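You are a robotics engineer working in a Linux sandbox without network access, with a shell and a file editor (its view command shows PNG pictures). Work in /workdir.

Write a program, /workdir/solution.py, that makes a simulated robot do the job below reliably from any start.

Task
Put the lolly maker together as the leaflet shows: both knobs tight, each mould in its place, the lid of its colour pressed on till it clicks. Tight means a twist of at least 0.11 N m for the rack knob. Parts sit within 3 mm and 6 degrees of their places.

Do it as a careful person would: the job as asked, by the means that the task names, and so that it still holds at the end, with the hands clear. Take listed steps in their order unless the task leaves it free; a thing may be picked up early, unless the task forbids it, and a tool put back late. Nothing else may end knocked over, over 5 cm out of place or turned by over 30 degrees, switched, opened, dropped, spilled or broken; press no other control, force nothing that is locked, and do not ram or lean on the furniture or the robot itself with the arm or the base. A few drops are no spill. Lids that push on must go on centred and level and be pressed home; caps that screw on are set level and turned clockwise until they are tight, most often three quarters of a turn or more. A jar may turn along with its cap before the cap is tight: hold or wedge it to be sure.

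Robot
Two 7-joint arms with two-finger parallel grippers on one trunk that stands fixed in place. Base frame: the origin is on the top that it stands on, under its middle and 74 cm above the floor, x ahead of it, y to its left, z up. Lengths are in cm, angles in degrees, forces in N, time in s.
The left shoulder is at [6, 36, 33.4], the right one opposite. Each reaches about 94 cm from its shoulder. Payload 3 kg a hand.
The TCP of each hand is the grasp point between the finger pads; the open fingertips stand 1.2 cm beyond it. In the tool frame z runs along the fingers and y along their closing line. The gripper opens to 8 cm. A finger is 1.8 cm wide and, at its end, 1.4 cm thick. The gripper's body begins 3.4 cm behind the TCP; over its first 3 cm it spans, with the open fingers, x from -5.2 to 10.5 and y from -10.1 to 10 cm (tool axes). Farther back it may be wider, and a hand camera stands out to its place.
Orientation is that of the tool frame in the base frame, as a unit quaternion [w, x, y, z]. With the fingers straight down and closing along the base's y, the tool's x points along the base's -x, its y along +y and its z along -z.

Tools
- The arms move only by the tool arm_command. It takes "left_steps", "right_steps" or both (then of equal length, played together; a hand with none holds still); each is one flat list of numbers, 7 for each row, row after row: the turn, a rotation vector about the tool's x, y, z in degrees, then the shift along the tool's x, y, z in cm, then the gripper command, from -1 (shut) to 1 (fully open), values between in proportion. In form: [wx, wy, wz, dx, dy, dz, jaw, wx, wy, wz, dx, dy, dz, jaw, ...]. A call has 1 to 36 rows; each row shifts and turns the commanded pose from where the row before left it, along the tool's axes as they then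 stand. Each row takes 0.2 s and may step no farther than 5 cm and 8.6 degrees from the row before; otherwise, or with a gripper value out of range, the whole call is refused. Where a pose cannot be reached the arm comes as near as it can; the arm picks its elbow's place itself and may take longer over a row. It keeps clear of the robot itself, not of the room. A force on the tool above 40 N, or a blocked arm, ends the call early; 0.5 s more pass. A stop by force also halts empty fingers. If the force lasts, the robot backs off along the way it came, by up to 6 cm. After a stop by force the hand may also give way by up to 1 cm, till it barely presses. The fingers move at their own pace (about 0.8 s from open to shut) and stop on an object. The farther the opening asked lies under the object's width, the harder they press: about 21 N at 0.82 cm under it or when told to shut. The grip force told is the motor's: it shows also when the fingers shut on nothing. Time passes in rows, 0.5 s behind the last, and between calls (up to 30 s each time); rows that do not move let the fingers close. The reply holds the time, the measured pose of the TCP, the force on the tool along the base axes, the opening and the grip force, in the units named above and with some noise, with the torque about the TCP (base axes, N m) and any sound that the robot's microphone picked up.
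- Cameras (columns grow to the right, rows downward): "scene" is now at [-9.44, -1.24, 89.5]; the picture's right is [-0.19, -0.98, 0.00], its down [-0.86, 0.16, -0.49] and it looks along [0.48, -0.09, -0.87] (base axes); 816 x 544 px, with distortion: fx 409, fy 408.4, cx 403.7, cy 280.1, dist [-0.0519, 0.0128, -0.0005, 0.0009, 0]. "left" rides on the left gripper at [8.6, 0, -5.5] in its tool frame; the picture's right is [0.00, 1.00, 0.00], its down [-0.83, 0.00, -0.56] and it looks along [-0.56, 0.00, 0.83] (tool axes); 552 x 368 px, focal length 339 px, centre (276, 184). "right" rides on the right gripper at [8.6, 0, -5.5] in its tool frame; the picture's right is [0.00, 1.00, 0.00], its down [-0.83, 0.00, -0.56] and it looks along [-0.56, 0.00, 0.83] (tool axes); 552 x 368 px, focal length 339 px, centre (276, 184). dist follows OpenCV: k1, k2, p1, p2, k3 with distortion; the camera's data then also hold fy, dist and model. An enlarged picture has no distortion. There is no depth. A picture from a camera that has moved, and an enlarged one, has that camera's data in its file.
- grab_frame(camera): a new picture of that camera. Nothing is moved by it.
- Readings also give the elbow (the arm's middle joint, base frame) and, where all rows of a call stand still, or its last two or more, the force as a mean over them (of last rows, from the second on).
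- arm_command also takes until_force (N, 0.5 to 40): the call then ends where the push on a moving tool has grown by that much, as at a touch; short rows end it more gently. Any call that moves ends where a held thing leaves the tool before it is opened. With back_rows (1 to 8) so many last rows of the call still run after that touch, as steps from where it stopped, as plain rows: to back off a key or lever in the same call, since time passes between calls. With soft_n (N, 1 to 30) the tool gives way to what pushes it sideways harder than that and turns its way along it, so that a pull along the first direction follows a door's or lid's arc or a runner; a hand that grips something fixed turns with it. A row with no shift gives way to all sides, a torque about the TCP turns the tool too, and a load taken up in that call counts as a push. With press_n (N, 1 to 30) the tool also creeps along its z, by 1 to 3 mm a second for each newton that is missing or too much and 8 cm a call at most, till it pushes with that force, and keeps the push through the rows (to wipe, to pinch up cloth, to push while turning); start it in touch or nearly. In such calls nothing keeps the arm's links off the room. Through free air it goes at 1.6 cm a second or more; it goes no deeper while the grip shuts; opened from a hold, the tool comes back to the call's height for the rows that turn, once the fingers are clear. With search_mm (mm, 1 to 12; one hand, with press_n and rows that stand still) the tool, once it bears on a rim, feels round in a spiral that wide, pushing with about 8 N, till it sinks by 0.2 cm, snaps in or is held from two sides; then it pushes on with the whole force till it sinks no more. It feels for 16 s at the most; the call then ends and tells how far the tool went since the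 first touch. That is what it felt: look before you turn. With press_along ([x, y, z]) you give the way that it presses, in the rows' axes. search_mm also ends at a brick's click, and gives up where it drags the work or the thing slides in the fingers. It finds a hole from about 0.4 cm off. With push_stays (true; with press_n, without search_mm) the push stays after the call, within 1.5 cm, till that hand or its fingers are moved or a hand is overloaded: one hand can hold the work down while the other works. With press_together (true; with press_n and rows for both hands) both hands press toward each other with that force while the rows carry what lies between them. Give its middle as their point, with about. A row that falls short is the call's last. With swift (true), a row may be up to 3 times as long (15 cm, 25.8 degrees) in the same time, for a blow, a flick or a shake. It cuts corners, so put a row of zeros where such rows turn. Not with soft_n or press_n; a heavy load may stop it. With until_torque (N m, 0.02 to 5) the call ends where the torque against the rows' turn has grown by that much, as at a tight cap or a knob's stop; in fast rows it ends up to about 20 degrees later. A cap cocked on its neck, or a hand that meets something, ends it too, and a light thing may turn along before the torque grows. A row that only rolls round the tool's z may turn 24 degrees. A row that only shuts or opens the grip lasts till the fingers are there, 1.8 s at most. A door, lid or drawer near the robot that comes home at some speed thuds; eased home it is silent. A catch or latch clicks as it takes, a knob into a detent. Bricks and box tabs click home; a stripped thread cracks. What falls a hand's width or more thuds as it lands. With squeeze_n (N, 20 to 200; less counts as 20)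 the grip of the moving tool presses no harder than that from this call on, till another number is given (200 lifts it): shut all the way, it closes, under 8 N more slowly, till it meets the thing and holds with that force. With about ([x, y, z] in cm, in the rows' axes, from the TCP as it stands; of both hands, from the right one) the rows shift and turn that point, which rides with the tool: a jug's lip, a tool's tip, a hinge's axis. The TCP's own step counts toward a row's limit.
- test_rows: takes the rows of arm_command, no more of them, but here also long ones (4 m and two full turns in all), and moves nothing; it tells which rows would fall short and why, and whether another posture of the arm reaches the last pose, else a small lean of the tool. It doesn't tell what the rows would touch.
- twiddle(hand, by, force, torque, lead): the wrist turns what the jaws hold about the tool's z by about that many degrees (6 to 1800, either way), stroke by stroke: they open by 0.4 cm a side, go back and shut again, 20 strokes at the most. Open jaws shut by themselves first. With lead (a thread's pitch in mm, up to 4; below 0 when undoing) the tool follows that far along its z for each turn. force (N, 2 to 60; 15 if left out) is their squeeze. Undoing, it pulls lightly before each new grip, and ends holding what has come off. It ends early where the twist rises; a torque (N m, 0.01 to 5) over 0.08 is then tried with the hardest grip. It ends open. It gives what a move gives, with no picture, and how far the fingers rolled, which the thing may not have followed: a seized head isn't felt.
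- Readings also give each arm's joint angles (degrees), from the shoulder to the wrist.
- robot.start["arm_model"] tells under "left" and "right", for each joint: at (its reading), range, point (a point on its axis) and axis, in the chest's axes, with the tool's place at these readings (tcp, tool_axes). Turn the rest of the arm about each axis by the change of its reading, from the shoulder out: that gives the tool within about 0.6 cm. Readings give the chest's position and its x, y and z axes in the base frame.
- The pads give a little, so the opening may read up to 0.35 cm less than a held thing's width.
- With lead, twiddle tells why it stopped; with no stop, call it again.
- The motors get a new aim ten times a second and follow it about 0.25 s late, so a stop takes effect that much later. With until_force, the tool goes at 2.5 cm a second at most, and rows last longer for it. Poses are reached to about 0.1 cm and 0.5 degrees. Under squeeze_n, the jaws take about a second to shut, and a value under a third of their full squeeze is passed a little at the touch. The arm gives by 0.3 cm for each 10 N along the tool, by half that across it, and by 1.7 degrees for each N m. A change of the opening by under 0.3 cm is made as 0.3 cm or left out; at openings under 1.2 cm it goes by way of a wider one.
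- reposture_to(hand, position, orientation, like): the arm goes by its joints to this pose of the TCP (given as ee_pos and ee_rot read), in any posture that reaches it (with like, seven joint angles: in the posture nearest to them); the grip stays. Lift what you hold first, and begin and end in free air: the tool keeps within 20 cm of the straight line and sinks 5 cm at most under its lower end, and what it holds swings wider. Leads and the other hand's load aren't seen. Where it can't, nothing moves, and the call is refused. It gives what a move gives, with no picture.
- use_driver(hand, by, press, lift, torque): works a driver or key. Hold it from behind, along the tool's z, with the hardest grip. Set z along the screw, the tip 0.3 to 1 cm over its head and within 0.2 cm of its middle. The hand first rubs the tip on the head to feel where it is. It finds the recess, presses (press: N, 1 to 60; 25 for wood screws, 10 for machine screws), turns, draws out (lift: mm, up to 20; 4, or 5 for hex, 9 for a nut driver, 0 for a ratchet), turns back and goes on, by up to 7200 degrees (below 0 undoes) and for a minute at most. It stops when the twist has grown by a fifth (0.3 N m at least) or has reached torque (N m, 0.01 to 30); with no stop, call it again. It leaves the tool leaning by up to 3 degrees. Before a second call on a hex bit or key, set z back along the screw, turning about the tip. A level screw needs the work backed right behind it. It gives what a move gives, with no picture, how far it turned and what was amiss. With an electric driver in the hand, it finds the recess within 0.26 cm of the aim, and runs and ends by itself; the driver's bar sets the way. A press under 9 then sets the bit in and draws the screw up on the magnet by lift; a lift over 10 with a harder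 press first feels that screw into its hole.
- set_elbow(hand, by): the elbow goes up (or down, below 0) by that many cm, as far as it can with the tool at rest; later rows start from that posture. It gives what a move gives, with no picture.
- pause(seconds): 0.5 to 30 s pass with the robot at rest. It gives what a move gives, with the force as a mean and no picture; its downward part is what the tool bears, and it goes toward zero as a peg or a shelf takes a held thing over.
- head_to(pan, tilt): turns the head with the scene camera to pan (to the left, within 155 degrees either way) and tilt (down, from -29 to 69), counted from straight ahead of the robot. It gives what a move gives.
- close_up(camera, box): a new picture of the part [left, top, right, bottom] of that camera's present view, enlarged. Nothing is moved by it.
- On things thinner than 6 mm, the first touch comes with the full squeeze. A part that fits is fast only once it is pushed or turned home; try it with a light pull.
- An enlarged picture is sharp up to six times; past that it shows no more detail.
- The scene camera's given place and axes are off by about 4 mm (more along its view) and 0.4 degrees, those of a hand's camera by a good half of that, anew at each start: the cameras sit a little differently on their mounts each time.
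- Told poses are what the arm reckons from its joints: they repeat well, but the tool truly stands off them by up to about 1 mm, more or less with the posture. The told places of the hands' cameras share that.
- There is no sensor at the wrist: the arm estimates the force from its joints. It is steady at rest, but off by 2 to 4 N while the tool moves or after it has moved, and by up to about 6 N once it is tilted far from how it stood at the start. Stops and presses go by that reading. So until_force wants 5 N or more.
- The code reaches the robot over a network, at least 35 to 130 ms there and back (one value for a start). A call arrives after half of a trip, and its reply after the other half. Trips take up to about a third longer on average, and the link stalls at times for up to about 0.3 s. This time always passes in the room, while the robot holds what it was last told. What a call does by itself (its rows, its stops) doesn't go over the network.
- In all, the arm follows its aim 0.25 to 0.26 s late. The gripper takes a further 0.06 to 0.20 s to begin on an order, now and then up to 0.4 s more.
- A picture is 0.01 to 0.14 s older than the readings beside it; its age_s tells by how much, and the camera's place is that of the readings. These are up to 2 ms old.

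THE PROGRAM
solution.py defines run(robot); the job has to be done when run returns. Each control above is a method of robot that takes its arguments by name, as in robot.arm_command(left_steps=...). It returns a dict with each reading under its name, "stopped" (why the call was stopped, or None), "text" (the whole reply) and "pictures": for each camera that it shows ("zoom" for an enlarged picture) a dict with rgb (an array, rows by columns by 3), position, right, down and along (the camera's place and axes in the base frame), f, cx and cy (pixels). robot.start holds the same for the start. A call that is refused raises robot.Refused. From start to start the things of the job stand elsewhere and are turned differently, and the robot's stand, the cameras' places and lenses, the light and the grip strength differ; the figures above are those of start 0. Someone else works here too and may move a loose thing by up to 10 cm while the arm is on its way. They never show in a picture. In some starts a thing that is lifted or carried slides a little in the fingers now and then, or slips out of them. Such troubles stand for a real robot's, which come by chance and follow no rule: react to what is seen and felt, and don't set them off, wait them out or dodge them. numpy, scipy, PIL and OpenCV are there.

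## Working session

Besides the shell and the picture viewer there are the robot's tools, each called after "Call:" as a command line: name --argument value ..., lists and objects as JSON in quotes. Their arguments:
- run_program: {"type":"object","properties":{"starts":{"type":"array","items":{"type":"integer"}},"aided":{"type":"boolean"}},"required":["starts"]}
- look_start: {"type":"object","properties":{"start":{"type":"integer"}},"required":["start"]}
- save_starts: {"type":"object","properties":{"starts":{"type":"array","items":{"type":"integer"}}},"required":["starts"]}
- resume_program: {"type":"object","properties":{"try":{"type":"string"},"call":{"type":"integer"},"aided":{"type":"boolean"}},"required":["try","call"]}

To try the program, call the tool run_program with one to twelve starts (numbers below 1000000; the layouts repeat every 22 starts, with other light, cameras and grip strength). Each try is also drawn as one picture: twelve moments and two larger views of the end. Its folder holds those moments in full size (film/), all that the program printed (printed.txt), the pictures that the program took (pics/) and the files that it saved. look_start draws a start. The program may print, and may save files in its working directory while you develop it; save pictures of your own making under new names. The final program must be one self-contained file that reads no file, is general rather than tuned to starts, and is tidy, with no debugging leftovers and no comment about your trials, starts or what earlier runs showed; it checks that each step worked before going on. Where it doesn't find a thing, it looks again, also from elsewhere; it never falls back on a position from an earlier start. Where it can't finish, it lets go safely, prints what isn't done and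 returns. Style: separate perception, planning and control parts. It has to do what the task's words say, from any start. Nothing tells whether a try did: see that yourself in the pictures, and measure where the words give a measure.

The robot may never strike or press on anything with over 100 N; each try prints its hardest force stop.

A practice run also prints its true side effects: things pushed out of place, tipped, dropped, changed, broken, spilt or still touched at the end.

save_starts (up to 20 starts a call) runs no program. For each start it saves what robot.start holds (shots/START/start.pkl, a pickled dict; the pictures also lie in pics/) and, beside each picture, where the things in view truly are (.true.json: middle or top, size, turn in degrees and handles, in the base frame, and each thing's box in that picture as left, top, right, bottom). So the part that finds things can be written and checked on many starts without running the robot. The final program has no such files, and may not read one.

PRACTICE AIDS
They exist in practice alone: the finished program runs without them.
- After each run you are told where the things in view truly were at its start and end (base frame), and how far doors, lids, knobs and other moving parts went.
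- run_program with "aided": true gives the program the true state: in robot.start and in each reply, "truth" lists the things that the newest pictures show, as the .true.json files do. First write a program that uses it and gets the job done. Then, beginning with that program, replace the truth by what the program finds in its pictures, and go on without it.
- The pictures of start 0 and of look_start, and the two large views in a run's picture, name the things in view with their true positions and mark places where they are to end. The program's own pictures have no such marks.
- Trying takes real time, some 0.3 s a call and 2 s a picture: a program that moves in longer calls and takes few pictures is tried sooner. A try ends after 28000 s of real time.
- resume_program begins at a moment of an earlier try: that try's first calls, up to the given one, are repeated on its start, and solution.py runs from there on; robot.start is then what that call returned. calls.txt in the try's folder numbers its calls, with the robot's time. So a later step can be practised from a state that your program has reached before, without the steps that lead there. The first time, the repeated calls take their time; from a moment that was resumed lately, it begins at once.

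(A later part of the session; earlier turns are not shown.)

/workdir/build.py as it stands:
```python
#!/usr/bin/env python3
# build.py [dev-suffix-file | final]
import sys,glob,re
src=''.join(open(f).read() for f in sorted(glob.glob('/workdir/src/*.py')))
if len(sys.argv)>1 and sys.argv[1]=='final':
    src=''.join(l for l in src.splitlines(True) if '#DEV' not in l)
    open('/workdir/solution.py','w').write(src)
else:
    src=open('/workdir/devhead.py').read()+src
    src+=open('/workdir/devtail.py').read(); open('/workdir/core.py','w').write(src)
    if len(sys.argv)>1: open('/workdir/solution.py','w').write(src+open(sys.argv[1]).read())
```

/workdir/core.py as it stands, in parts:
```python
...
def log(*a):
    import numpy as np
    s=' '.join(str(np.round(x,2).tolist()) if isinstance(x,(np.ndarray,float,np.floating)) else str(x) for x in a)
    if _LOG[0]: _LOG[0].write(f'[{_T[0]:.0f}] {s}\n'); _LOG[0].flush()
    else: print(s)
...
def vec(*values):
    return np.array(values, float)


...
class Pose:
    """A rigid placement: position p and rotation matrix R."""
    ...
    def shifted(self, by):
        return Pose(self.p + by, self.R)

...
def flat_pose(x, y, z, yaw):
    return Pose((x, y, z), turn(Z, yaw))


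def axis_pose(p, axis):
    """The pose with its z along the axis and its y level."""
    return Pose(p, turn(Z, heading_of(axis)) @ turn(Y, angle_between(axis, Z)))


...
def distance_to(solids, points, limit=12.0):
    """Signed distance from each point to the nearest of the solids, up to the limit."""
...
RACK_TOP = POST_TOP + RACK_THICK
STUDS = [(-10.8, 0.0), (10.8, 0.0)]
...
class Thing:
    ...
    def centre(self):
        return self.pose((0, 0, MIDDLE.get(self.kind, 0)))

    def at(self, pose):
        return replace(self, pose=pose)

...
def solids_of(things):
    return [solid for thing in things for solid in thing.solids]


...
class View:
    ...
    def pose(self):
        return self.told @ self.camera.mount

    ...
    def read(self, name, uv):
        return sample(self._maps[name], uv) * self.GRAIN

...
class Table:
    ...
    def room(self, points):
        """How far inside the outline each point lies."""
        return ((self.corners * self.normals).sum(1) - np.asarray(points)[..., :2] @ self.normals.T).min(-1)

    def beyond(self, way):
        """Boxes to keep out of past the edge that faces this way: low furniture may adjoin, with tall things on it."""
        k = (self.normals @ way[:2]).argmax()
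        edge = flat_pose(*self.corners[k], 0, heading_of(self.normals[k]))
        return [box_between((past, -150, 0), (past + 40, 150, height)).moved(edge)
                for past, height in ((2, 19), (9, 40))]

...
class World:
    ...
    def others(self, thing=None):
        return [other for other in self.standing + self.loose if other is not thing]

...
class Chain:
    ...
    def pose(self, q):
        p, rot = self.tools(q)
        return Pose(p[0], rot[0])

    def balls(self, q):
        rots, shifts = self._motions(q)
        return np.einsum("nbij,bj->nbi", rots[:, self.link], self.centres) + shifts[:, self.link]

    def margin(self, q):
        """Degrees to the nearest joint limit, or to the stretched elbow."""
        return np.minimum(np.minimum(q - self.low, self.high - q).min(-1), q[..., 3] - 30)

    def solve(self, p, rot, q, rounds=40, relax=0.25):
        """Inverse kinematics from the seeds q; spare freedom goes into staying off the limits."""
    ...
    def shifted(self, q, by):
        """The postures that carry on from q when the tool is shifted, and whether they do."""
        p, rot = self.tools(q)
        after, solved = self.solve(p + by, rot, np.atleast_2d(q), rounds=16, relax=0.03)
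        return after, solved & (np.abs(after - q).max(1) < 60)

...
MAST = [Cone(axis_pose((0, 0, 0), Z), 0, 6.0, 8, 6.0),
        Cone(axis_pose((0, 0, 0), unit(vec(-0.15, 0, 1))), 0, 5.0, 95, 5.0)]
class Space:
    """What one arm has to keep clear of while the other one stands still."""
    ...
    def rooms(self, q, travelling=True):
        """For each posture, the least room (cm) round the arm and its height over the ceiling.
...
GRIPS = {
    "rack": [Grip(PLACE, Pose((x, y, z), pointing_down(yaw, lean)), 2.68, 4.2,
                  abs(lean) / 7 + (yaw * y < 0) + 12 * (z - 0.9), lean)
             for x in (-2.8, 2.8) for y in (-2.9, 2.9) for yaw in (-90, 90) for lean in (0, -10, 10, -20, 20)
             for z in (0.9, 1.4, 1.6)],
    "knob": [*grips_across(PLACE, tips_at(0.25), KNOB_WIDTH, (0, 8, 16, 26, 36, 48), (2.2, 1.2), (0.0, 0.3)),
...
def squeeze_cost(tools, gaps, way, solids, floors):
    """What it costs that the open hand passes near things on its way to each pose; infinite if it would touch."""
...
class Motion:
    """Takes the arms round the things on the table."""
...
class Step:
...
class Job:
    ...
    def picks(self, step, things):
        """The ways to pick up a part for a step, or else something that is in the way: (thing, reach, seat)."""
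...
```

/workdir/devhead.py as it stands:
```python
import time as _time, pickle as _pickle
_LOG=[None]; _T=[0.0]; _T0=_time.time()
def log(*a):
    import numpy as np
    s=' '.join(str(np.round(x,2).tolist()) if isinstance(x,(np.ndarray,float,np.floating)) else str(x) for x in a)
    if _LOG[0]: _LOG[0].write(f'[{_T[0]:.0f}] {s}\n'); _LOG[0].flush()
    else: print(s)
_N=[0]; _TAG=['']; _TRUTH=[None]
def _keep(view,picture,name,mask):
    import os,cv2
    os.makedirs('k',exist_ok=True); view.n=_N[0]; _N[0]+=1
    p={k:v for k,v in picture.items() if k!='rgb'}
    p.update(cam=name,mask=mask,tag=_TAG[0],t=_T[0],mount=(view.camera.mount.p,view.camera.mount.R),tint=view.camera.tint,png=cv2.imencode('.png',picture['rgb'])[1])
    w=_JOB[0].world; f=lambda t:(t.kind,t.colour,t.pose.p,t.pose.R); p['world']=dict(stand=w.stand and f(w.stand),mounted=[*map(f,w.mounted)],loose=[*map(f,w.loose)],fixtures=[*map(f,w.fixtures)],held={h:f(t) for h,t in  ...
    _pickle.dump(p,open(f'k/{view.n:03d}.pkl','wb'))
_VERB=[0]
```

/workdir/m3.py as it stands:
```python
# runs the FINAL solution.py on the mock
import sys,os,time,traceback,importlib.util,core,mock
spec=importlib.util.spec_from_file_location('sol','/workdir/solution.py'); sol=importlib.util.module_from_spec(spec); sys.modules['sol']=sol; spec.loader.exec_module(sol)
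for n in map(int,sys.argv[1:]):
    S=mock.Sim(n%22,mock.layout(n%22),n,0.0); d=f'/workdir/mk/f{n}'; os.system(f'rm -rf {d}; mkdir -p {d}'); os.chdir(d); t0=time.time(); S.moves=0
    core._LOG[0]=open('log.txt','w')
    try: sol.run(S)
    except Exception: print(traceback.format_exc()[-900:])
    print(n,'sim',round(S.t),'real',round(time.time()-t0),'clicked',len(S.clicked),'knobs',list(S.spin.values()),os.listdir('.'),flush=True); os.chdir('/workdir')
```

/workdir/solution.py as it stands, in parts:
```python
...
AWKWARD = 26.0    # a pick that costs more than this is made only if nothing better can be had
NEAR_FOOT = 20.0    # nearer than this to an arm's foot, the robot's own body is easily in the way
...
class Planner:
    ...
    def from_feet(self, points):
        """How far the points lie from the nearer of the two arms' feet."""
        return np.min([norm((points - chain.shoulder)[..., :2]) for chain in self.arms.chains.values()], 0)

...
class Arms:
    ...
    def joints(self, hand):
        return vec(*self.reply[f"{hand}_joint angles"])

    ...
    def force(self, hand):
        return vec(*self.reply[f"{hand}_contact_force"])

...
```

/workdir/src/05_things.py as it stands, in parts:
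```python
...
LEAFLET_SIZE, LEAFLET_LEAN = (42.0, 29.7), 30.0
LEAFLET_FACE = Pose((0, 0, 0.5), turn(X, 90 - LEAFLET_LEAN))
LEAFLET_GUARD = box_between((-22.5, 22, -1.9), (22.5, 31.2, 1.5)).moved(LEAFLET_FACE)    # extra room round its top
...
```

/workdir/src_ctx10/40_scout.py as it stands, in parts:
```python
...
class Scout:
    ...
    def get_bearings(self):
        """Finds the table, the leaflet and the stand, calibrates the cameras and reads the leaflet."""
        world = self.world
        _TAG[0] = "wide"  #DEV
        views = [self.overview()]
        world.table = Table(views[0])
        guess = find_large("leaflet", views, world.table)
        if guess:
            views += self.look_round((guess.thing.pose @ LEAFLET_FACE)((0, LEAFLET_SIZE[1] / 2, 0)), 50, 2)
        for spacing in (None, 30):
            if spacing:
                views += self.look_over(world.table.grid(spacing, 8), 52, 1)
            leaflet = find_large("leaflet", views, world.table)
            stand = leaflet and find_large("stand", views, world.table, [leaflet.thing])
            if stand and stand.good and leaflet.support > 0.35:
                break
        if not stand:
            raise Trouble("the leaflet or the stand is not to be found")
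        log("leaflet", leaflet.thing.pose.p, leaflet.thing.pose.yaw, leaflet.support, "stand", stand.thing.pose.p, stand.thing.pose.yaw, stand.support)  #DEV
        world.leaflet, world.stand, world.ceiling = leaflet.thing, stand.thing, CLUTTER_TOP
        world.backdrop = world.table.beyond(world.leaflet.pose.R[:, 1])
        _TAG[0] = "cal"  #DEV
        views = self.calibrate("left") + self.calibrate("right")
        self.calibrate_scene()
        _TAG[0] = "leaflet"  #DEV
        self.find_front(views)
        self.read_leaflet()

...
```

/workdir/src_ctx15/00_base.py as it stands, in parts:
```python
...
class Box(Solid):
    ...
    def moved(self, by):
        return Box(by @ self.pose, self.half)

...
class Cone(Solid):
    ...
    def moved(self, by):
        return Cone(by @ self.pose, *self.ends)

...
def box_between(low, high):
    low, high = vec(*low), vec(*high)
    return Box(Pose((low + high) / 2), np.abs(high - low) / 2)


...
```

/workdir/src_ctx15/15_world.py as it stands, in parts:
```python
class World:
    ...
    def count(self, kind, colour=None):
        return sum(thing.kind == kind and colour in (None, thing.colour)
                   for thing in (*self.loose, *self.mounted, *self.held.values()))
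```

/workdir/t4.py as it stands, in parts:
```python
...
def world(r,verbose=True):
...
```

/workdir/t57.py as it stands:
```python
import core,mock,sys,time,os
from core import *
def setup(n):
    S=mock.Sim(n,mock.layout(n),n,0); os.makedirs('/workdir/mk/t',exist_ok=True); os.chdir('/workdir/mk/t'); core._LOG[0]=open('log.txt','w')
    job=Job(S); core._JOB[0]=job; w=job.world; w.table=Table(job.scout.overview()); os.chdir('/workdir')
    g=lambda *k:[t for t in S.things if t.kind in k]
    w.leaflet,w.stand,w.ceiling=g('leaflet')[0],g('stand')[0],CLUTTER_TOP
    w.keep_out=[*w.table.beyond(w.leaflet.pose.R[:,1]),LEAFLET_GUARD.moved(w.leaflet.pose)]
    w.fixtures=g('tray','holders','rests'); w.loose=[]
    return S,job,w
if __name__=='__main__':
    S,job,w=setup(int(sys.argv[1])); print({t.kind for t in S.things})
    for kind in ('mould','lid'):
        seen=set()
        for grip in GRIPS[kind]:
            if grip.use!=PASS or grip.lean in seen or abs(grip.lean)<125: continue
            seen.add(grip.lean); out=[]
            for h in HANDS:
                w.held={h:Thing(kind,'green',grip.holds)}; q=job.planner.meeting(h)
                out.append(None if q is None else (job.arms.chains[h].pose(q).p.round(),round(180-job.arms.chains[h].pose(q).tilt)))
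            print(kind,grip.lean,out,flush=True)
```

```bash
cd /workdir; grep -n "LEAFLET" src/*.py | cut -c1-200; cat > t61.py <<'EOF'
import sys,time
from t57 import *
S,job,w=setup(20)
print(w.leaflet.pose.p, w.leaflet.pose.R.round(2))
w.loose=[t for t in S.things if t.kind in('knob','mould','lid')]
knob=max((t for t in w.loose if t.kind=='knob'),key=lambda t:t.centre[0])
frame=axis_pose(knob.pose.p,knob.pose.axis)
grips=[g for g in GRIPS['knob'] if (frame.R@g.tool.axis)[2]<-0.62]
tools=[frame@g.tool for g in grips]
things=w.others(knob)+[knob]
floors=[t for t in things if t.kind=='tray']
solids=solids_of(t for t in things if t not in floors)+w.keep_out
sq=squeeze_cost(tools,[g.gap for g in grips],Z,solids,solids_of(floors))
space=job.motion.space('left',Motion.PARKED)
ch=space.chain
for g,t,s in zip(grips,tools,sq):
    if g.gap<4.8 or not np.isfinite(s) or g.use!='place' or t.p[2]<1.9: continue
    seeds=np.array([[j1,80,j3,50,j5,30,j7] for j1 in (0,20,40) for j3 in (-90,-60,-30,0,30) for j5 in (-60,0,60) for j7 in (-150,-50,50)],float)
    q,ok=ch.solve(np.tile(t.p,(len(seeds),1)),np.tile(t.R,(len(seeds),1,1)),seeds,relax=0.03)
    if ok.any():
        q=q[ok]; room=space.rooms(q,False); m=ch.margin(q); k=np.argmax(np.minimum(room.min(0),m-2))
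        b=ch.balls(q[k])[0]; arm=(ch.link>=2)&(ch.link<7)
        d=np.array([distance_to([s],b[arm],14)-ch.radii[arm] for s in space.solids]); i,j=np.unravel_index(d.argmin(),d.shape)
        print(g.lean,(t.axis).round(2),'room',room[:,k].round(1),'margin',m[k].round(1),q[k].round(),'solid',i,len(space.solids),'link',ch.link[arm][j],b[arm][j].round(), 'leaflet',(distance_to(solids_of([w.leaflet]),b[arm],14)-ch.radii[arm]).min().round(1))
EOF
OMP_NUM_THREADS=1 python t61.py 2>&1 | cut -c1-250 | head -60
```

```text
src/05_things.py:18:LEAFLET_SIZE, LEAFLET_LEAN = (42.0, 29.7), 30.0
src/05_things.py:19:LEAFLET_FACE = Pose((0, 0, 0.5), turn(X, 90 - LEAFLET_LEAN))
src/05_things.py:20:LEAFLET_GUARD = box_between((-22.5, 22, -1.9), (22.5, 31.2, 1.5)).moved(LEAFLET_FACE)    # extra room round its top
src/05_things.py:40:    "leaflet": [box_between((-21.0, 0, -0.4), (21.0, 29.7, 0)).moved(LEAFLET_FACE),
src/12_search.py:119:    return (np.vstack([LEAFLET_FACE(grid(across, heights)), grid(across, (1, 9, 17.5))]),
src/12_search.py:120:            np.vstack([LEAFLET_FACE(grid(across, [31.5])), LEAFLET_FACE(grid(beside, heights)),
src/12_search.py:469:    uv = view.project((leaflet.pose @ LEAFLET_FACE)(panel))
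src/15_world.py:13:        self.ceiling = LEAFLET_FACE((0, LEAFLET_SIZE[1], 0))[2] + 0.8    # the arms travel above this height
src/40_scout.py:61:            views += self.look_round((guess.thing.pose @ LEAFLET_FACE)((0, LEAFLET_SIZE[1] / 2, 0)), 50, 2)
src/40_scout.py:73:        world.keep_out = [*world.table.beyond(world.leaflet.pose.R[:, 1]), LEAFLET_GUARD.moved(world.leaflet.pose)]
src/40_scout.py:171:            panel = (world.leaflet.pose @ LEAFLET_FACE)(((left + right) / 2, (bottom + top) / 2, 0))
[2.74076008e+01 1.58830648e+01 1.13394837e-03] [[ 0.85 -0.53 -0.  ]
 [ 0.53  0.85  0.  ]
 [-0.   -0.    1.  ]]
-26 [ 0.44  0.   -0.9 ] room [ 1.1 10.5] margin 13.2 [ 20.  81. -16.  43.  13.  32.  11.] solid 48 51 link 3 [39. 32. 32.] leaflet 2.8
-26 [ 0.38 -0.22 -0.9 ] room [ 0.5 10.5] margin 8.4 [ 20.  83. -23.  38.  43.  39. -37.] solid 48 51 link 3 [39. 33. 32.] leaflet 2.1
-26 [ 0.42 -0.11 -0.9 ] room [ 1.2 10.5] margin 13.6 [ 20.  81. -17.  44.  27.  32. -14.] solid 48 51 link 3 [39. 32. 32.] leaflet 2.8
26 [ 0.38 -0.22 -0.9 ] room [-3.8 10.5] margin 6.6 [   4.   81.   15.   41.   -6.   34. -202.] solid 48 51 link 3 [39. 37. 29.] leaflet -2.3
26 [ 0.42 -0.11 -0.9 ] room [ 1.2 10.5] margin 13.5 [  20.   81.  -18.   44.   28.   32. -195.] solid 48 51 link 2 [20. 31. 36.] leaflet 2.9
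26 [ 0.44 -0.   -0.9 ] room [ 1.2 10.5] margin 13.3 [  20.   81.  -16.   43.   13.   32. -169.] solid 48 51 link 3 [39. 32. 32.] leaflet 2.8
36 [ 0.42 -0.42 -0.81] room [0.9 9.2] margin 9.5 [ 20.  82. -22.  43.  66.  38. 109.] solid 48 51 link 3 [39. 33. 33.] leaflet 2.6
36 [ 0.51 -0.29 -0.81] room [-5.5  8.6] margin 9.1 [  -4.   80.   26.   53.  -19.   18. -200.] solid 48 51 link 3 [39. 40. 29.] leaflet -3.1
36 [ 0.57 -0.15 -0.81] room [-0.7  8.7] margin 8.2 [  18.   77.   -9.   55.   27.   14. -201.] solid 22 51 link 5 [71. 20. 14.] leaflet 3.8
36 [ 0.59 -0.   -0.81] room [0.2 8.3] margin 16.2 [  32.   83.  -34.   52.   44.   19. -183.] solid 22 51 link 5 [71. 18. 14.] leaflet 2.2
48 [ 0.37 -0.64 -0.67] room [-1.4  7. ] margin 3.9 [ 19.  89. -37.  34.  97.  54.  86.] solid 48 51 link 3 [39. 35. 31.] leaflet 0.2
48 [ 0.53 -0.53 -0.67] room [0.6 7. ] margin 18.6 [ 17.  78. -13.  49.  81.  32.  88.] solid 42 51 link 6 [82. 27. 12.] leaflet 2.6
48 [ 0.64 -0.37 -0.67] room [0.2 7. ] margin 20.3 [ 22.  79. -17.  50.  87.  19.  98.] solid 42 51 link 6 [81. 24. 12.] leaflet 3.4
48 [ 0.72 -0.19 -0.67] room [-2.9  3. ] margin 20.4 [   6.   79.    7.   58.  -20.   -5. -170.] solid 48 51 link 3 [39. 37. 31.] leaflet -0.9
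48 [ 0.74 -0.   -0.67] room [-1.3  4.2] margin 11.4 [  35.   88.  -37.   52.   62.    5. -194.] solid 8 51 link 5 [69. 16.  9.] leaflet 1.0
```

```bash
cd /workdir; grep -n "keep_out\|leeway" src/*.py | cut -c1-190; cat src/15_world.py; sed -n 10,45p src/05_things.py; sed -n 355,370p runs/049_start240/log.txt | cut -c1-200; awk '$0 ~ /./' runs/049_start240/calls.txt | awk '{print}' | grep -n -E "\b8(3[2-9]|4[0-9]|5[0-4])\.[0-9]" | cut -c1-250 | head -20
```

```text
src/15_world.py:12:        self.keep_out = []    # further solids that the arms have to stay out of
src/20_kin.py:121:    def __init__(self, chain, solids, ceiling, other_chain, other_q, load, barred, leeway):
src/20_kin.py:124:        self.radii = chain.radii - leeway * (chain.link < 2)
src/20_kin.py:125:        self.spans = (chain.radii[:, None] + other_chain.radii - leeway * (other_chain.link < 2)
src/25_grips.py:156:        solids += self.world.keep_out
src/25_grips.py:293:        solids = solids_of(thing for thing in things if thing.kind != "tray") + MAST + self.world.keep_out
src/32_motion.py:11:        self.leeway = 0.0    # how much nearer than usual the hands may come to the arms' feet
src/32_motion.py:20:        return Space(chains[hand], solids_of(things) + world.keep_out, world.ceiling, chains[other], other_q,
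src/32_motion.py:21:                     load or world.held.get(hand), self.barred[hand], self.leeway)
src/40_scout.py:73:        world.keep_out = [*world.table.beyond(world.leaflet.pose.R[:, 1]), LEAFLET_GUARD.moved(world.leaflet.pose)]
src/50_job.py:77:        seated, self.motion.leeway = world.seated(step.kind, step.seat), 0.0
src/50_job.py:106:        for self.motion.leeway in (0.0, 1.2, 2.4):


class World:
    """What is known, at present, about the things on the table."""

    def __init__(self):
        self.table = self.stand = self.leaflet = None
        self.fixtures = []    # the trays and the holders
        self.loose = []       # the rack and the parts that wait their turn
        self.mounted = []     # what has been put on the stand, in the stand's frame
        self.held = {}        # what each hand holds, in its tool frame
        self.keep_out = []    # further solids that the arms have to stay out of
        self.ceiling = LEAFLET_FACE((0, LEAFLET_SIZE[1], 0))[2] + 0.8    # the arms travel above this height

    def on_stand(self, thing):
        return thing.at(self.stand.pose @ thing.pose)

    @property
    def standing(self):
        """Everything but the loose and the held things."""
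        return [*filter(None, (self.leaflet, self.stand)), *self.fixtures, *map(self.on_stand, self.mounted)]

    @property
    def has_rack(self):
        return any(thing.kind == "rack" for thing in self.mounted)

    def others(self, thing=None):
        return [other for other in self.standing + self.loose if other is not thing]

    def in_hand(self, hand, tool):
        return self.held[hand].at(tool @ self.held[hand].pose)

    def is_on_stand(self, thing):
        return bool((np.abs(self.stand.pose.local(thing.centre))[:2] < SOLIDS["stand"][0].half[:2] + 1).all())

    def seated(self, kind, seat):
        return next((thing for thing in self.mounted if thing.kind == kind and norm(thing.pose.p - seat.p) < 2), None)

    def count(self, kind, colour=None):
        return sum(thing.kind == kind and colour in (None, thing.colour)
                   for thing in (*self.loose, *self.mounted, *self.held.values()))
BORE = 1.66
MOULD_HEIGHT, HANDLE_TOP, HANDLE_WIDTH, STICK_END = 6.6, 3.4, 1.45, -4.8
LYING_TILT, LYING_HEIGHT = 85.6, 1.53    # of a mould's axis and middle, when it lies on its side
KNOB_HEIGHT, KNOB_CHAMFER, KNOB_HOLE, KNOB_COUNTERSINK = 1.5, 0.3, 0.31, 0.1
THREAD_START, KNOB_LOWEST = 0.6, -0.4    # how high over the rack a knob looks before it is turned, and if upside down
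KNOB_WIDTH, KNOB_FLATS, KNOB_FACET = 2.64, 2.44, 45    # across its corners, across its flats, degrees between flats
TRAY_TOP, TRAY_HALF, TRAY_RIM, HOLDER_TOP = 0.8, vec(13.5, 13.0), 0.8, 5.6
CLUTTER_TOP = HOLDER_TOP + HANDLE_TOP + 0.8
LEAFLET_SIZE, LEAFLET_LEAN = (42.0, 29.7), 30.0
LEAFLET_FACE = Pose((0, 0, 0.5), turn(X, 90 - LEAFLET_LEAN))
LEAFLET_GUARD = box_between((-22.5, 22, -1.9), (22.5, 31.2, 1.5)).moved(LEAFLET_FACE)    # extra room round its top


def upright_at(x, y):
    return Pose((x, y, 0))


SOLIDS = {
    "mould": [Cone(HOME, 0, 1.29, MOULD_HEIGHT, 1.8)],
    "lid": [Cone(HOME, 0.4, 0.73, HANDLE_TOP, 0.73), Cone(HOME, 0, 2.1, 0.4, 2.1), Cone(HOME, -0.6, 1.42, 0, 1.52),
            box_between((-0.5, -0.2, STICK_END), (0.5, 0.2, -0.6))],
    "knob": [Cone(HOME, KNOB_CHAMFER, 1.31, KNOB_HEIGHT, 1.31), Cone(HOME, 0, 0.5, KNOB_CHAMFER, 1.31)],
    "rack": [box_between((-8.4, -5.4, 0), (8.4, 5.4, RACK_THICK)),
             box_between((-10.8, -1.2, 0), (10.8, 1.2, RACK_THICK)),
             *(Cone(upright_at(*at), 0, 1.34, RACK_THICK, 1.34) for at in STUDS)],
    "stand": [box_between((-12.5, -5.8, 0), (12.5, 5.8, PLATE_TOP)),
              *(Cone(upright_at(*at), PLATE_TOP, 1.1, POST_TOP, 0.9) for at in STUDS),
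              *(Cone(upright_at(*at), POST_TOP, 0.3, STUD_TOP, 0.3) for at in STUDS)],
    "tray": [box_between((*-TRAY_HALF, 0), (*TRAY_HALF, TRAY_TOP))],
    "holders": [box_between((-10.0, y - 1.6, TRAY_TOP), (10.0, y + 1.6, HOLDER_TOP)) for y in (0.0, 7.5)],
    "leaflet": [box_between((-21.0, 0, -0.4), (21.0, 29.7, 0)).moved(LEAFLET_FACE),
                box_between((-21.0, 0, 0), (21.0, 18.8, 0.5)), box_between((-15.0, 8.0, 0), (15.0, 17.0, 14.0))],
}
SKIN = {kind: np.vstack([solid.surface(0.6) for solid in SOLIDS[kind]]) for kind in ("mould", "lid", "knob", "rack")}
MIDDLE = {"mould": MOULD_HEIGHT / 2, "lid": -0.7, "knob": KNOB_HEIGHT / 2}

[832]   stock green lid [71.41, 33.22, 5.45] tilt 0.0 head -162.25
[832]   stock red lid [66.07, 27.95, 5.44] tilt 0.0 head -161.81
[832]   stock red lid [71.35, 22.67, 5.44] tilt 0.0 head -6.92
[832]   stock yellow lid [63.29, 17.99, 5.42] tilt 7.39 head 154.3
[832]   stock yellow lid [61.13, 10.82, 2.34] tilt 114.94 head 127.76
[832]   stock knob [90.34, 18.56, 0.75] tilt 0.0 head -124.03
[832] mounted 2 loose 13
[832] STEP the right knob
[832] pick knob [90.34, 18.56, 0.75] tilt 0.0 left place 36 2.64 4.84 cost 11.56 [28.11, 66.22, -31.81, 58.77, 69.62, 40.38, 114.9]
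[844]   confirm knob [90.34, 18.56, 0.75] shift 0.11 sup 0.99 1.0 share 0.71
[844]      joint [90.34, 18.6, 0.76] tilt 0.0 sup 0.98
[850]   advance left short [0.07, -0.01, 0.02] force [-1.5, -1.3, 0.0]
[852]   closed left gap 2.43 for 2.64 force [-1.7, -1.4, 0.2]
[854]   held [-0.01, -0.0, 0.05] [0.0, 2.01, 0.0] sup 0.75 0.46 gap 2.43
[854] STEP the right knob
[854] place left [47.5, 15.65, 6.6] tilt 33.99 4.04 cost 1.41 [46.43, 16.49, -29.84, 128.27, 37.12, 66.72, 26.53]
513:513 832.0 s grab_frame
514:514 832.2 s close_up
515:515 839.4 s reposture_to
516:516 841.3 s reposture_to
517:517 843.2 s reposture_to
518:518 844.2 s arm_command
519:519 844.4 s close_up
520:520 846.2 s arm_command
521:521 849.0 s arm_command
522:522 850.2 s arm_command
523:523 851.5 s arm_command
524:524 854.5 s arm_command
525:525 854.7 s grab_frame
```

```bash
cd /workdir; cp -r src src_ctx16; cat ed.py | head -30; python - <<'EOF'
import re
def sub(path,old,new):
    s=open(path).read(); assert s.count(old)==1,(path,old,s.count(old)); open(path,'w').write(s.replace(old,new))
sub('src/05_things.py','''LEAFLET_GUARD = box_between((-22.5, 22, -1.9), (22.5, 31.2, 1.5)).moved(LEAFLET_FACE)    # extra room round its top
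''','''LEAFLET_GUARD = 1.5    # extra room round its top, since on a straight move the arm picks its elbow's place itself
''')
sub('src/15_world.py','''        self.keep_out = []    # further solids that the arms have to stay out of
''','''        self.backdrop = []    # the space behind the table
''')
sub('src/15_world.py','''    def others(self, thing=None):''','''    def keep_out(self, leeway=0.0):
        """Further solids that the arms have to stay out of."""
        if not self.backdrop:
            return []
        (width, height), room = LEAFLET_SIZE, LEAFLET_GUARD - leeway / 2
        guard = box_between((-width / 2 - room, 22, -0.4 - room), (width / 2 + room, height + room, room))
        return [*self.backdrop, guard.moved(self.leaflet.pose @ LEAFLET_FACE)]

    def others(self, thing=None):''')
sub('src/25_grips.py','solids += self.world.keep_out\n','solids += self.world.keep_out()\n')
sub('src/25_grips.py','+ MAST + self.world.keep_out\n','+ MAST + self.world.keep_out()\n')
sub('src/32_motion.py','''# how much nearer than usual the hands may come to the arms' feet''','''# how much nearer than usual the arms may come to their feet and to the leaflet''')
sub('src/32_motion.py','''        return Space(chains[hand], solids_of(things) + world.keep_out, world.ceiling, chains[other], other_q,
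                     load or world.held.get(hand), self.barred[hand], self.leeway)''','''        return Space(chains[hand], solids_of(things) + world.keep_out(self.leeway), world.ceiling, chains[other],
                     other_q, load or world.held.get(hand), self.barred[hand], self.leeway)''')
sub('src/40_scout.py','''world.keep_out = [*world.table.beyond(world.leaflet.pose.R[:, 1]), LEAFLET_GUARD.moved(world.leaflet.pose)]''','''world.backdrop = world.table.beyond(world.leaflet.pose.R[:, 1])''')
sub('t57.py','''w.keep_out=[*w.table.beyond(w.leaflet.pose.R[:,1]),LEAFLET_GUARD.moved(w.leaflet.pose)]''','''w.backdrop=w.table.beyond(w.leaflet.pose.R[:,1])''')
EOF
grep -n -A14 "def beyond" src/*.py; sed -n 50,80p src/40_scout.py; grep -n "keep_out\|GUARD" *.py | grep -v "^core\|^solution\|^final" | cut -c1-120; grep -n -B2 -A22 "class Box" src/00_base.py
```

```text
import glob
def sub(old,new,count=1):
    hits=[(f,open(f).read()) for f in sorted(glob.glob('/workdir/src/*.py'))]; hits=[(f,s) for f,s in hits if old in s]
    n=sum(s.count(old) for f,s in hits); assert n==count or (count==0 and n),(n,old[:80])
    for f,s in hits: open(f,'w').write(s.replace(old,new))
def span(start,end,new):
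    hits=[(f,open(f).read()) for f in sorted(glob.glob('/workdir/src/*.py'))]; hits=[(f,s) for f,s in hits if start in s]
    assert len(hits)==1 and hits[0][1].count(start)==1,(len(hits),start); f,s=hits[0]; a=s.index(start); b=s.index(end,a+1) if end else len(s)
    open(f,'w').write(s[:a]+new+s[b:])
src/12_search.py:29:    def beyond(self, way):
src/12_search.py-30-        """Boxes to keep out of past the edge that faces this way: low furniture may adjoin, with tall things on it."""
src/12_search.py-31-        k = (self.normals @ way[:2]).argmax()
src/12_search.py-32-        edge = flat_pose(*self.corners[k], 0, heading_of(self.normals[k]))
src/12_search.py-33-        return [box_between((past, -150, 0), (past + 40, 150, height)).moved(edge)
src/12_search.py-34-                for past, height in ((2, 19), (9, 40))]
src/12_search.py-35-
src/12_search.py-36-    def grid(self, spacing, margin):
src/12_search.py-37-        ticks = [np.arange(low, high, spacing) for low, high in zip(self.corners.min(0), self.corners.max(0))]
src/12_search.py-38-        points = lattice(*ticks, [0.0])
src/12_search.py-39-        return points[self.room(points) > margin]
src/12_search.py-40-
src/12_search.py-41-
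src/12_search.py-42-def coloured_places(view, table, known):
src/12_search.py-43-    """The places on the table where the view shows a part's colour that no known thing accounts for."""
            self.motion.park(hand)
        return self.eyes.look("scene")

    def get_bearings(self):
        """Finds the table, the leaflet and the stand, calibrates the cameras and reads the leaflet."""
        world = self.world
        _TAG[0] = "wide"  #DEV
        views = [self.overview()]
        world.table = Table(views[0])
        guess = find_large("leaflet", views, world.table)
        if guess:
            views += self.look_round((guess.thing.pose @ LEAFLET_FACE)((0, LEAFLET_SIZE[1] / 2, 0)), 50, 2)
        for spacing in (None, 30):
            if spacing:
                views += self.look_over(world.table.grid(spacing, 8), 52, 1)
            leaflet = find_large("leaflet", views, world.table)
            stand = leaflet and find_large("stand", views, world.table, [leaflet.thing])
            if stand and stand.good and leaflet.support > 0.35:
                break
        if not stand:
            raise Trouble("the leaflet or the stand is not to be found")
        log("leaflet", leaflet.thing.pose.p, leaflet.thing.pose.yaw, leaflet.support, "stand", stand.thing.pose.p, stand.thing.pose.yaw, stand.support)  #DEV
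        world.leaflet, world.stand, world.ceiling = leaflet.thing, stand.thing, CLUTTER_TOP
        world.backdrop = world.table.beyond(world.leaflet.pose.R[:, 1])
        _TAG[0] = "cal"  #DEV
        views = self.calibrate("left") + self.calibrate("right")
        self.calibrate_scene()
        _TAG[0] = "leaflet"  #DEV
        self.find_front(views)
        self.read_leaflet()

d14.py:14:    world.keep_out = [*world.table.beyond(world.leaflet.pose.R[:, 1]), LEAFLET_GUARD.moved(world.leaflet.pose)
t10.py:5:    T=mock.layout(n); S=mock.Sim(n,T); A=Arms(S); W=World(); W.table=TB; W.leaflet,W.stand=T[:2]; W.fixtures=T[
t32.py:10:    if old: W.keep_out=W.keep_out[:2]
t40.py:11:    c=squeeze_cost(tools,[g.gap for g in G],Z,solids_of(x for x in th if x.kind!='tray')+W.keep_out,solids_of(
t41.py:25:    c=np.concatenate([squeeze_cost(tools[k:k+200],[g[2] for g in G[k:k+200]],Z,solids_of(x for x in th if x.ki
t60.py:19:solids=solids_of(t for t in things if t not in floors)+w.keep_out
t61.py:12:solids=solids_of(t for t in things if t not in floors)+w.keep_out
123-
124-
125:class Box(Solid):
126-    def __init__(self, pose, half):
127-        self.pose, self.half = pose, np.array(half, float)
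128-        self.reach = norm(self.half)
129-
130-    def moved(self, by):
131-        return Box(by @ self.pose, self.half)
132-
133-    def distance(self, points):
134-        over = np.abs(self.pose.local(points)) - self.half
135-        return norm(np.maximum(over, 0)) + np.minimum(over.max(-1), 0)
136-
137-    def corners(self):
138-        return self.pose(np.array(list(itertools.product((-1, 1), repeat=3))) * self.half)
139-
140-    def surface(self, spacing):
141-        grid = lattice(*(np.linspace(-h, h, int(np.ceil(2 * h / spacing)) + 1) for h in self.half))
142-        return self.pose(grid[(np.abs(grid) > self.half - 1e-6).any(1)])
143-
144-
145-class Cone(Solid):
146-    """A truncated cone along its pose's z, from (z0, r0) to (z1, r1)."""
147-
```

```bash
cd /workdir; python - <<'EOF'
from ed import sub
sub('''        if not self.backdrop:
            return []''','''        if self.leaflet is None:
            return []''')
EOF
./build.py > /dev/null; cat > t62.py <<'EOF'
import sys,time
from t57 import *
S,job,w=setup(20)
rng=np.random.default_rng(int(sys.argv[1]))
L0=w.leaflet
base=[t for t in S.things if t.kind in('knob','mould','lid')]
k0=max((t for t in base if t.kind=='knob'),key=lambda t:t.centre[0])
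step=Step('knob','blue',Pose((*STUDS[1],RACK_TOP)),'k')
for n in range(6):
    d=rng.normal(0,0.35,2); yaw=rng.normal(0,0.7); dk=rng.normal(0,0.3,2)
    w.leaflet=L0.at(L0.pose@flat_pose(d[0],d[1],0,yaw))
    knob=k0.at(k0.pose.shifted(vec(*dk,0)))
    w.loose=[t for t in base if t.kind!='knob']+[knob]
    out=[]
    for job.motion.leeway in (0,1.2,2.4):
        t=time.time(); ch=job.picks(step,[knob])
        o=[]
        for th,r,seat in ch[:2]:
            sp=job.motion.space('left',Motion.PARKED); q=sp.chain.shifted(r.q,r.tool.p-sp.chain.pose(r.q).p)[0]
            b=sp.chain.balls(q)[0]; arm=(sp.chain.link>=2)&(sp.chain.link<7)
            o.append((th.kind,r.grip.lean,round(float(r.cost),1),round(float((distance_to(solids_of([w.leaflet]),b[arm],14)-sp.chain.radii[arm]).min()),1)))
        out.append((o,round(time.time()-t)))
    print(d.round(1),round(yaw,1),dk.round(1),out,flush=True)
EOF
(OMP_NUM_THREADS=1 python t62.py 1 > t62a.txt 2>&1 &  OMP_NUM_THREADS=1 python t62.py 2 > t62b.txt 2>&1; wait); cat t62a.txt t62b.txt | cut -c1-260
```

```text
[0.1 0.3] 0.2 [-0.4  0.3] [([('knob', -26, 7.6, 2.7)], 3), ([('knob', -26, 6.6, 2.7)], 3), ([('knob', -26, 6.5, 2.7)], 3)]
[ 0.2 -0.2] 0.4 [0.1 0.1] [([('lid', 100, 8.7, 5.1)], 27), ([('knob', -26, 8.1, 2.2)], 4), ([('knob', -26, 7.8, 1.5)], 4)]
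[0.  0.2] -0.5 [-0.  -0.1] [([('knob', -26, 8.5, 2.7)], 4), ([('knob', -26, 7.9, 2.0)], 3), ([('knob', -26, 7.0, 2.0)], 3)]
[0.2 0. ] -0.2 [-0.2 -0.1] [([('knob', -26, 8.0, 3.2)], 3), ([('knob', -26, 7.2, 3.2)], 3), ([('knob', -26, 6.8, 1.8)], 3)]
[ 0.  -0.1] 0.9 [ 0.3 -0.8] [([('lid', 100, 8.7, 5.2)], 40), ([('knob', 36, 9.0, 2.2)], 5), ([('knob', 36, 9.0, 2.2)], 6)]
[-0.7 -0.1] -0.3 [0.1 0.1] [([('lid', 100, 8.7, 5.1)], 27), ([('knob', -26, 8.0, 2.3)], 3), ([('knob', -26, 7.6, 1.5)], 3)]
[ 0.1 -0.2] -0.3 [-0.7  0.5] [([('knob', -26, 7.1, 3.6)], 2), ([('knob', -26, 7.0, 3.6)], 2), ([('knob', -26, 7.2, 1.5)], 2)]
[ 0.4 -0.1] 0.5 [ 0.1 -0.2] [([('lid', 100, 8.7, 5.2)], 32), ([('knob', -26, 8.0, 2.3)], 4), ([('knob', -26, 7.8, 1.5)], 4)]
[ 0.3 -0.1] -0.2 [-0.2  0.1] [([('knob', -26, 9.7, 2.5)], 3), ([('knob', -26, 7.6, 2.5)], 3), ([('knob', -26, 6.8, 1.8)], 3)]
[-0.   0.2] -0.4 [ 0.  -0.3] [([('lid', 100, 8.7, 5.2)], 32), ([('knob', -26, 7.9, 2.4)], 4), ([('knob', -26, 7.5, 1.6)], 4)]
[0.3 0.1] 0.2 [ 0.1 -0.3] [([('lid', 100, 8.7, 5.2)], 35), ([('knob', -26, 8.3, 2.2)], 4), ([('knob', -26, 7.6, 2.2)], 4)]
[0.3 0.7] -1.1 [-0.5 -0.5] [([('knob', -26, 7.3, 3.1)], 3), ([('knob', -26, 6.5, 3.1)], 3), ([('knob', -26, 6.4, 3.1)], 3)]
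```

```bash
cd /workdir; python - <<'EOF'
from ed import sub
sub('''        if strays or cost < AWKWARD:
            return direct
''','''        # Except near the arms' feet, a little leeway is less bother than moving other parts.
        has_leeway = not self.motion.leeway and all(planner.from_feet(thing.centre) > NEAR_FOOT for thing in things)
        if strays or cost < AWKWARD or (has_leeway and not direct):
            return direct
''')
sub('has_leeway = not','may_ease = not'); sub('(has_leeway and not direct)','(may_ease and not direct)')
sub('''            log("  advance", hand, "short", goal.p - arms.pose(hand).p, "force", arms.force(hand))  #DEV''','''            log("  advance", hand, "short", goal.p - arms.pose(hand).p, "force", arms.force(hand), arms.joints(hand).round())  #DEV''')
EOF
./build.py final; cp solution.py final_v4.py; awk 'length>120' solution.py | wc -l; grep -c "DEV\|_TAG" solution.py; python -m pyflakes solution.py 2>&1 | head; diff final_v3.py final_v4.py
(OMP_NUM_THREADS=1 timeout 550 python m3.py 20 > mA.txt 2>&1 & OMP_NUM_THREADS=1 timeout 550 python m3.py 42 > mB.txt 2>&1; wait); tail -n 8 mA.txt mB.txt | cut -c1-250
```

```text
0
0
python3.13: No module named pyflakes
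241c241
< LEAFLET_GUARD = box_between((-22.5, 22, -1.9), (22.5, 31.2, 1.5)).moved(LEAFLET_FACE)    # extra room round its top
---
> LEAFLET_GUARD = 1.5    # extra room round its top, since on a straight move the arm picks its elbow's place itself
1134c1134
<         self.keep_out = []    # further solids that the arms have to stay out of
---
>         self.backdrop = []    # the space behind the table
1148a1149,1156
>     def keep_out(self, leeway=0.0):
>         """Further solids that the arms have to stay out of."""
>         if self.leaflet is None:
>             return []
>         (width, height), room = LEAFLET_SIZE, LEAFLET_GUARD - leeway / 2
>         guard = box_between((-width / 2 - room, 22, -0.4 - room), (width / 2 + room, height + room, room))
>         return [*self.backdrop, guard.moved(self.leaflet.pose @ LEAFLET_FACE)]
> 
1581c1589
<         solids += self.world.keep_out
---
>         solids += self.world.keep_out()
1718c1726
<         solids = solids_of(thing for thing in things if thing.kind != "tray") + MAST + self.world.keep_out
---
>         solids = solids_of(thing for thing in things if thing.kind != "tray") + MAST + self.world.keep_out()
1920c1928
<         self.leeway = 0.0    # how much nearer than usual the hands may come to the arms' feet
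---
>         self.leeway = 0.0    # how much nearer than usual the arms may come to their feet and to the leaflet
1929,1930c1937,1938
<         return Space(chains[hand], solids_of(things) + world.keep_out, world.ceiling, chains[other], other_q,
<                      load or world.held.get(hand), self.barred[hand], self.leeway)
---
>         return Space(chains[hand], solids_of(things) + world.keep_out(self.leeway), world.ceiling, chains[other],
>                      other_q, load or world.held.get(hand), self.barred[hand], self.leeway)
2084c2092
<         world.keep_out = [*world.table.beyond(world.leaflet.pose.R[:, 1]), LEAFLET_GUARD.moved(world.leaflet.pose)]
---
>         world.backdrop = world.table.beyond(world.leaflet.pose.R[:, 1])
2745c2753,2755
<         if strays or cost < AWKWARD:
---
>         # Except near the arms' feet, a little leeway is less bother than moving other parts.
>         may_ease = not self.motion.leeway and all(planner.from_feet(thing.centre) > NEAR_FOOT for thing in things)
>         if strays or cost < AWKWARD or (may_ease and not direct):
==> mA.txt <==
The lolly maker is put together.
20 sim 1031 real 203 clicked 6 knobs [2000, 2000] ['log.txt']

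==> mB.txt <==
The lolly maker is put together.
42 sim 1029 real 239 clicked 6 knobs [2000, 2000] ['log.txt']
```

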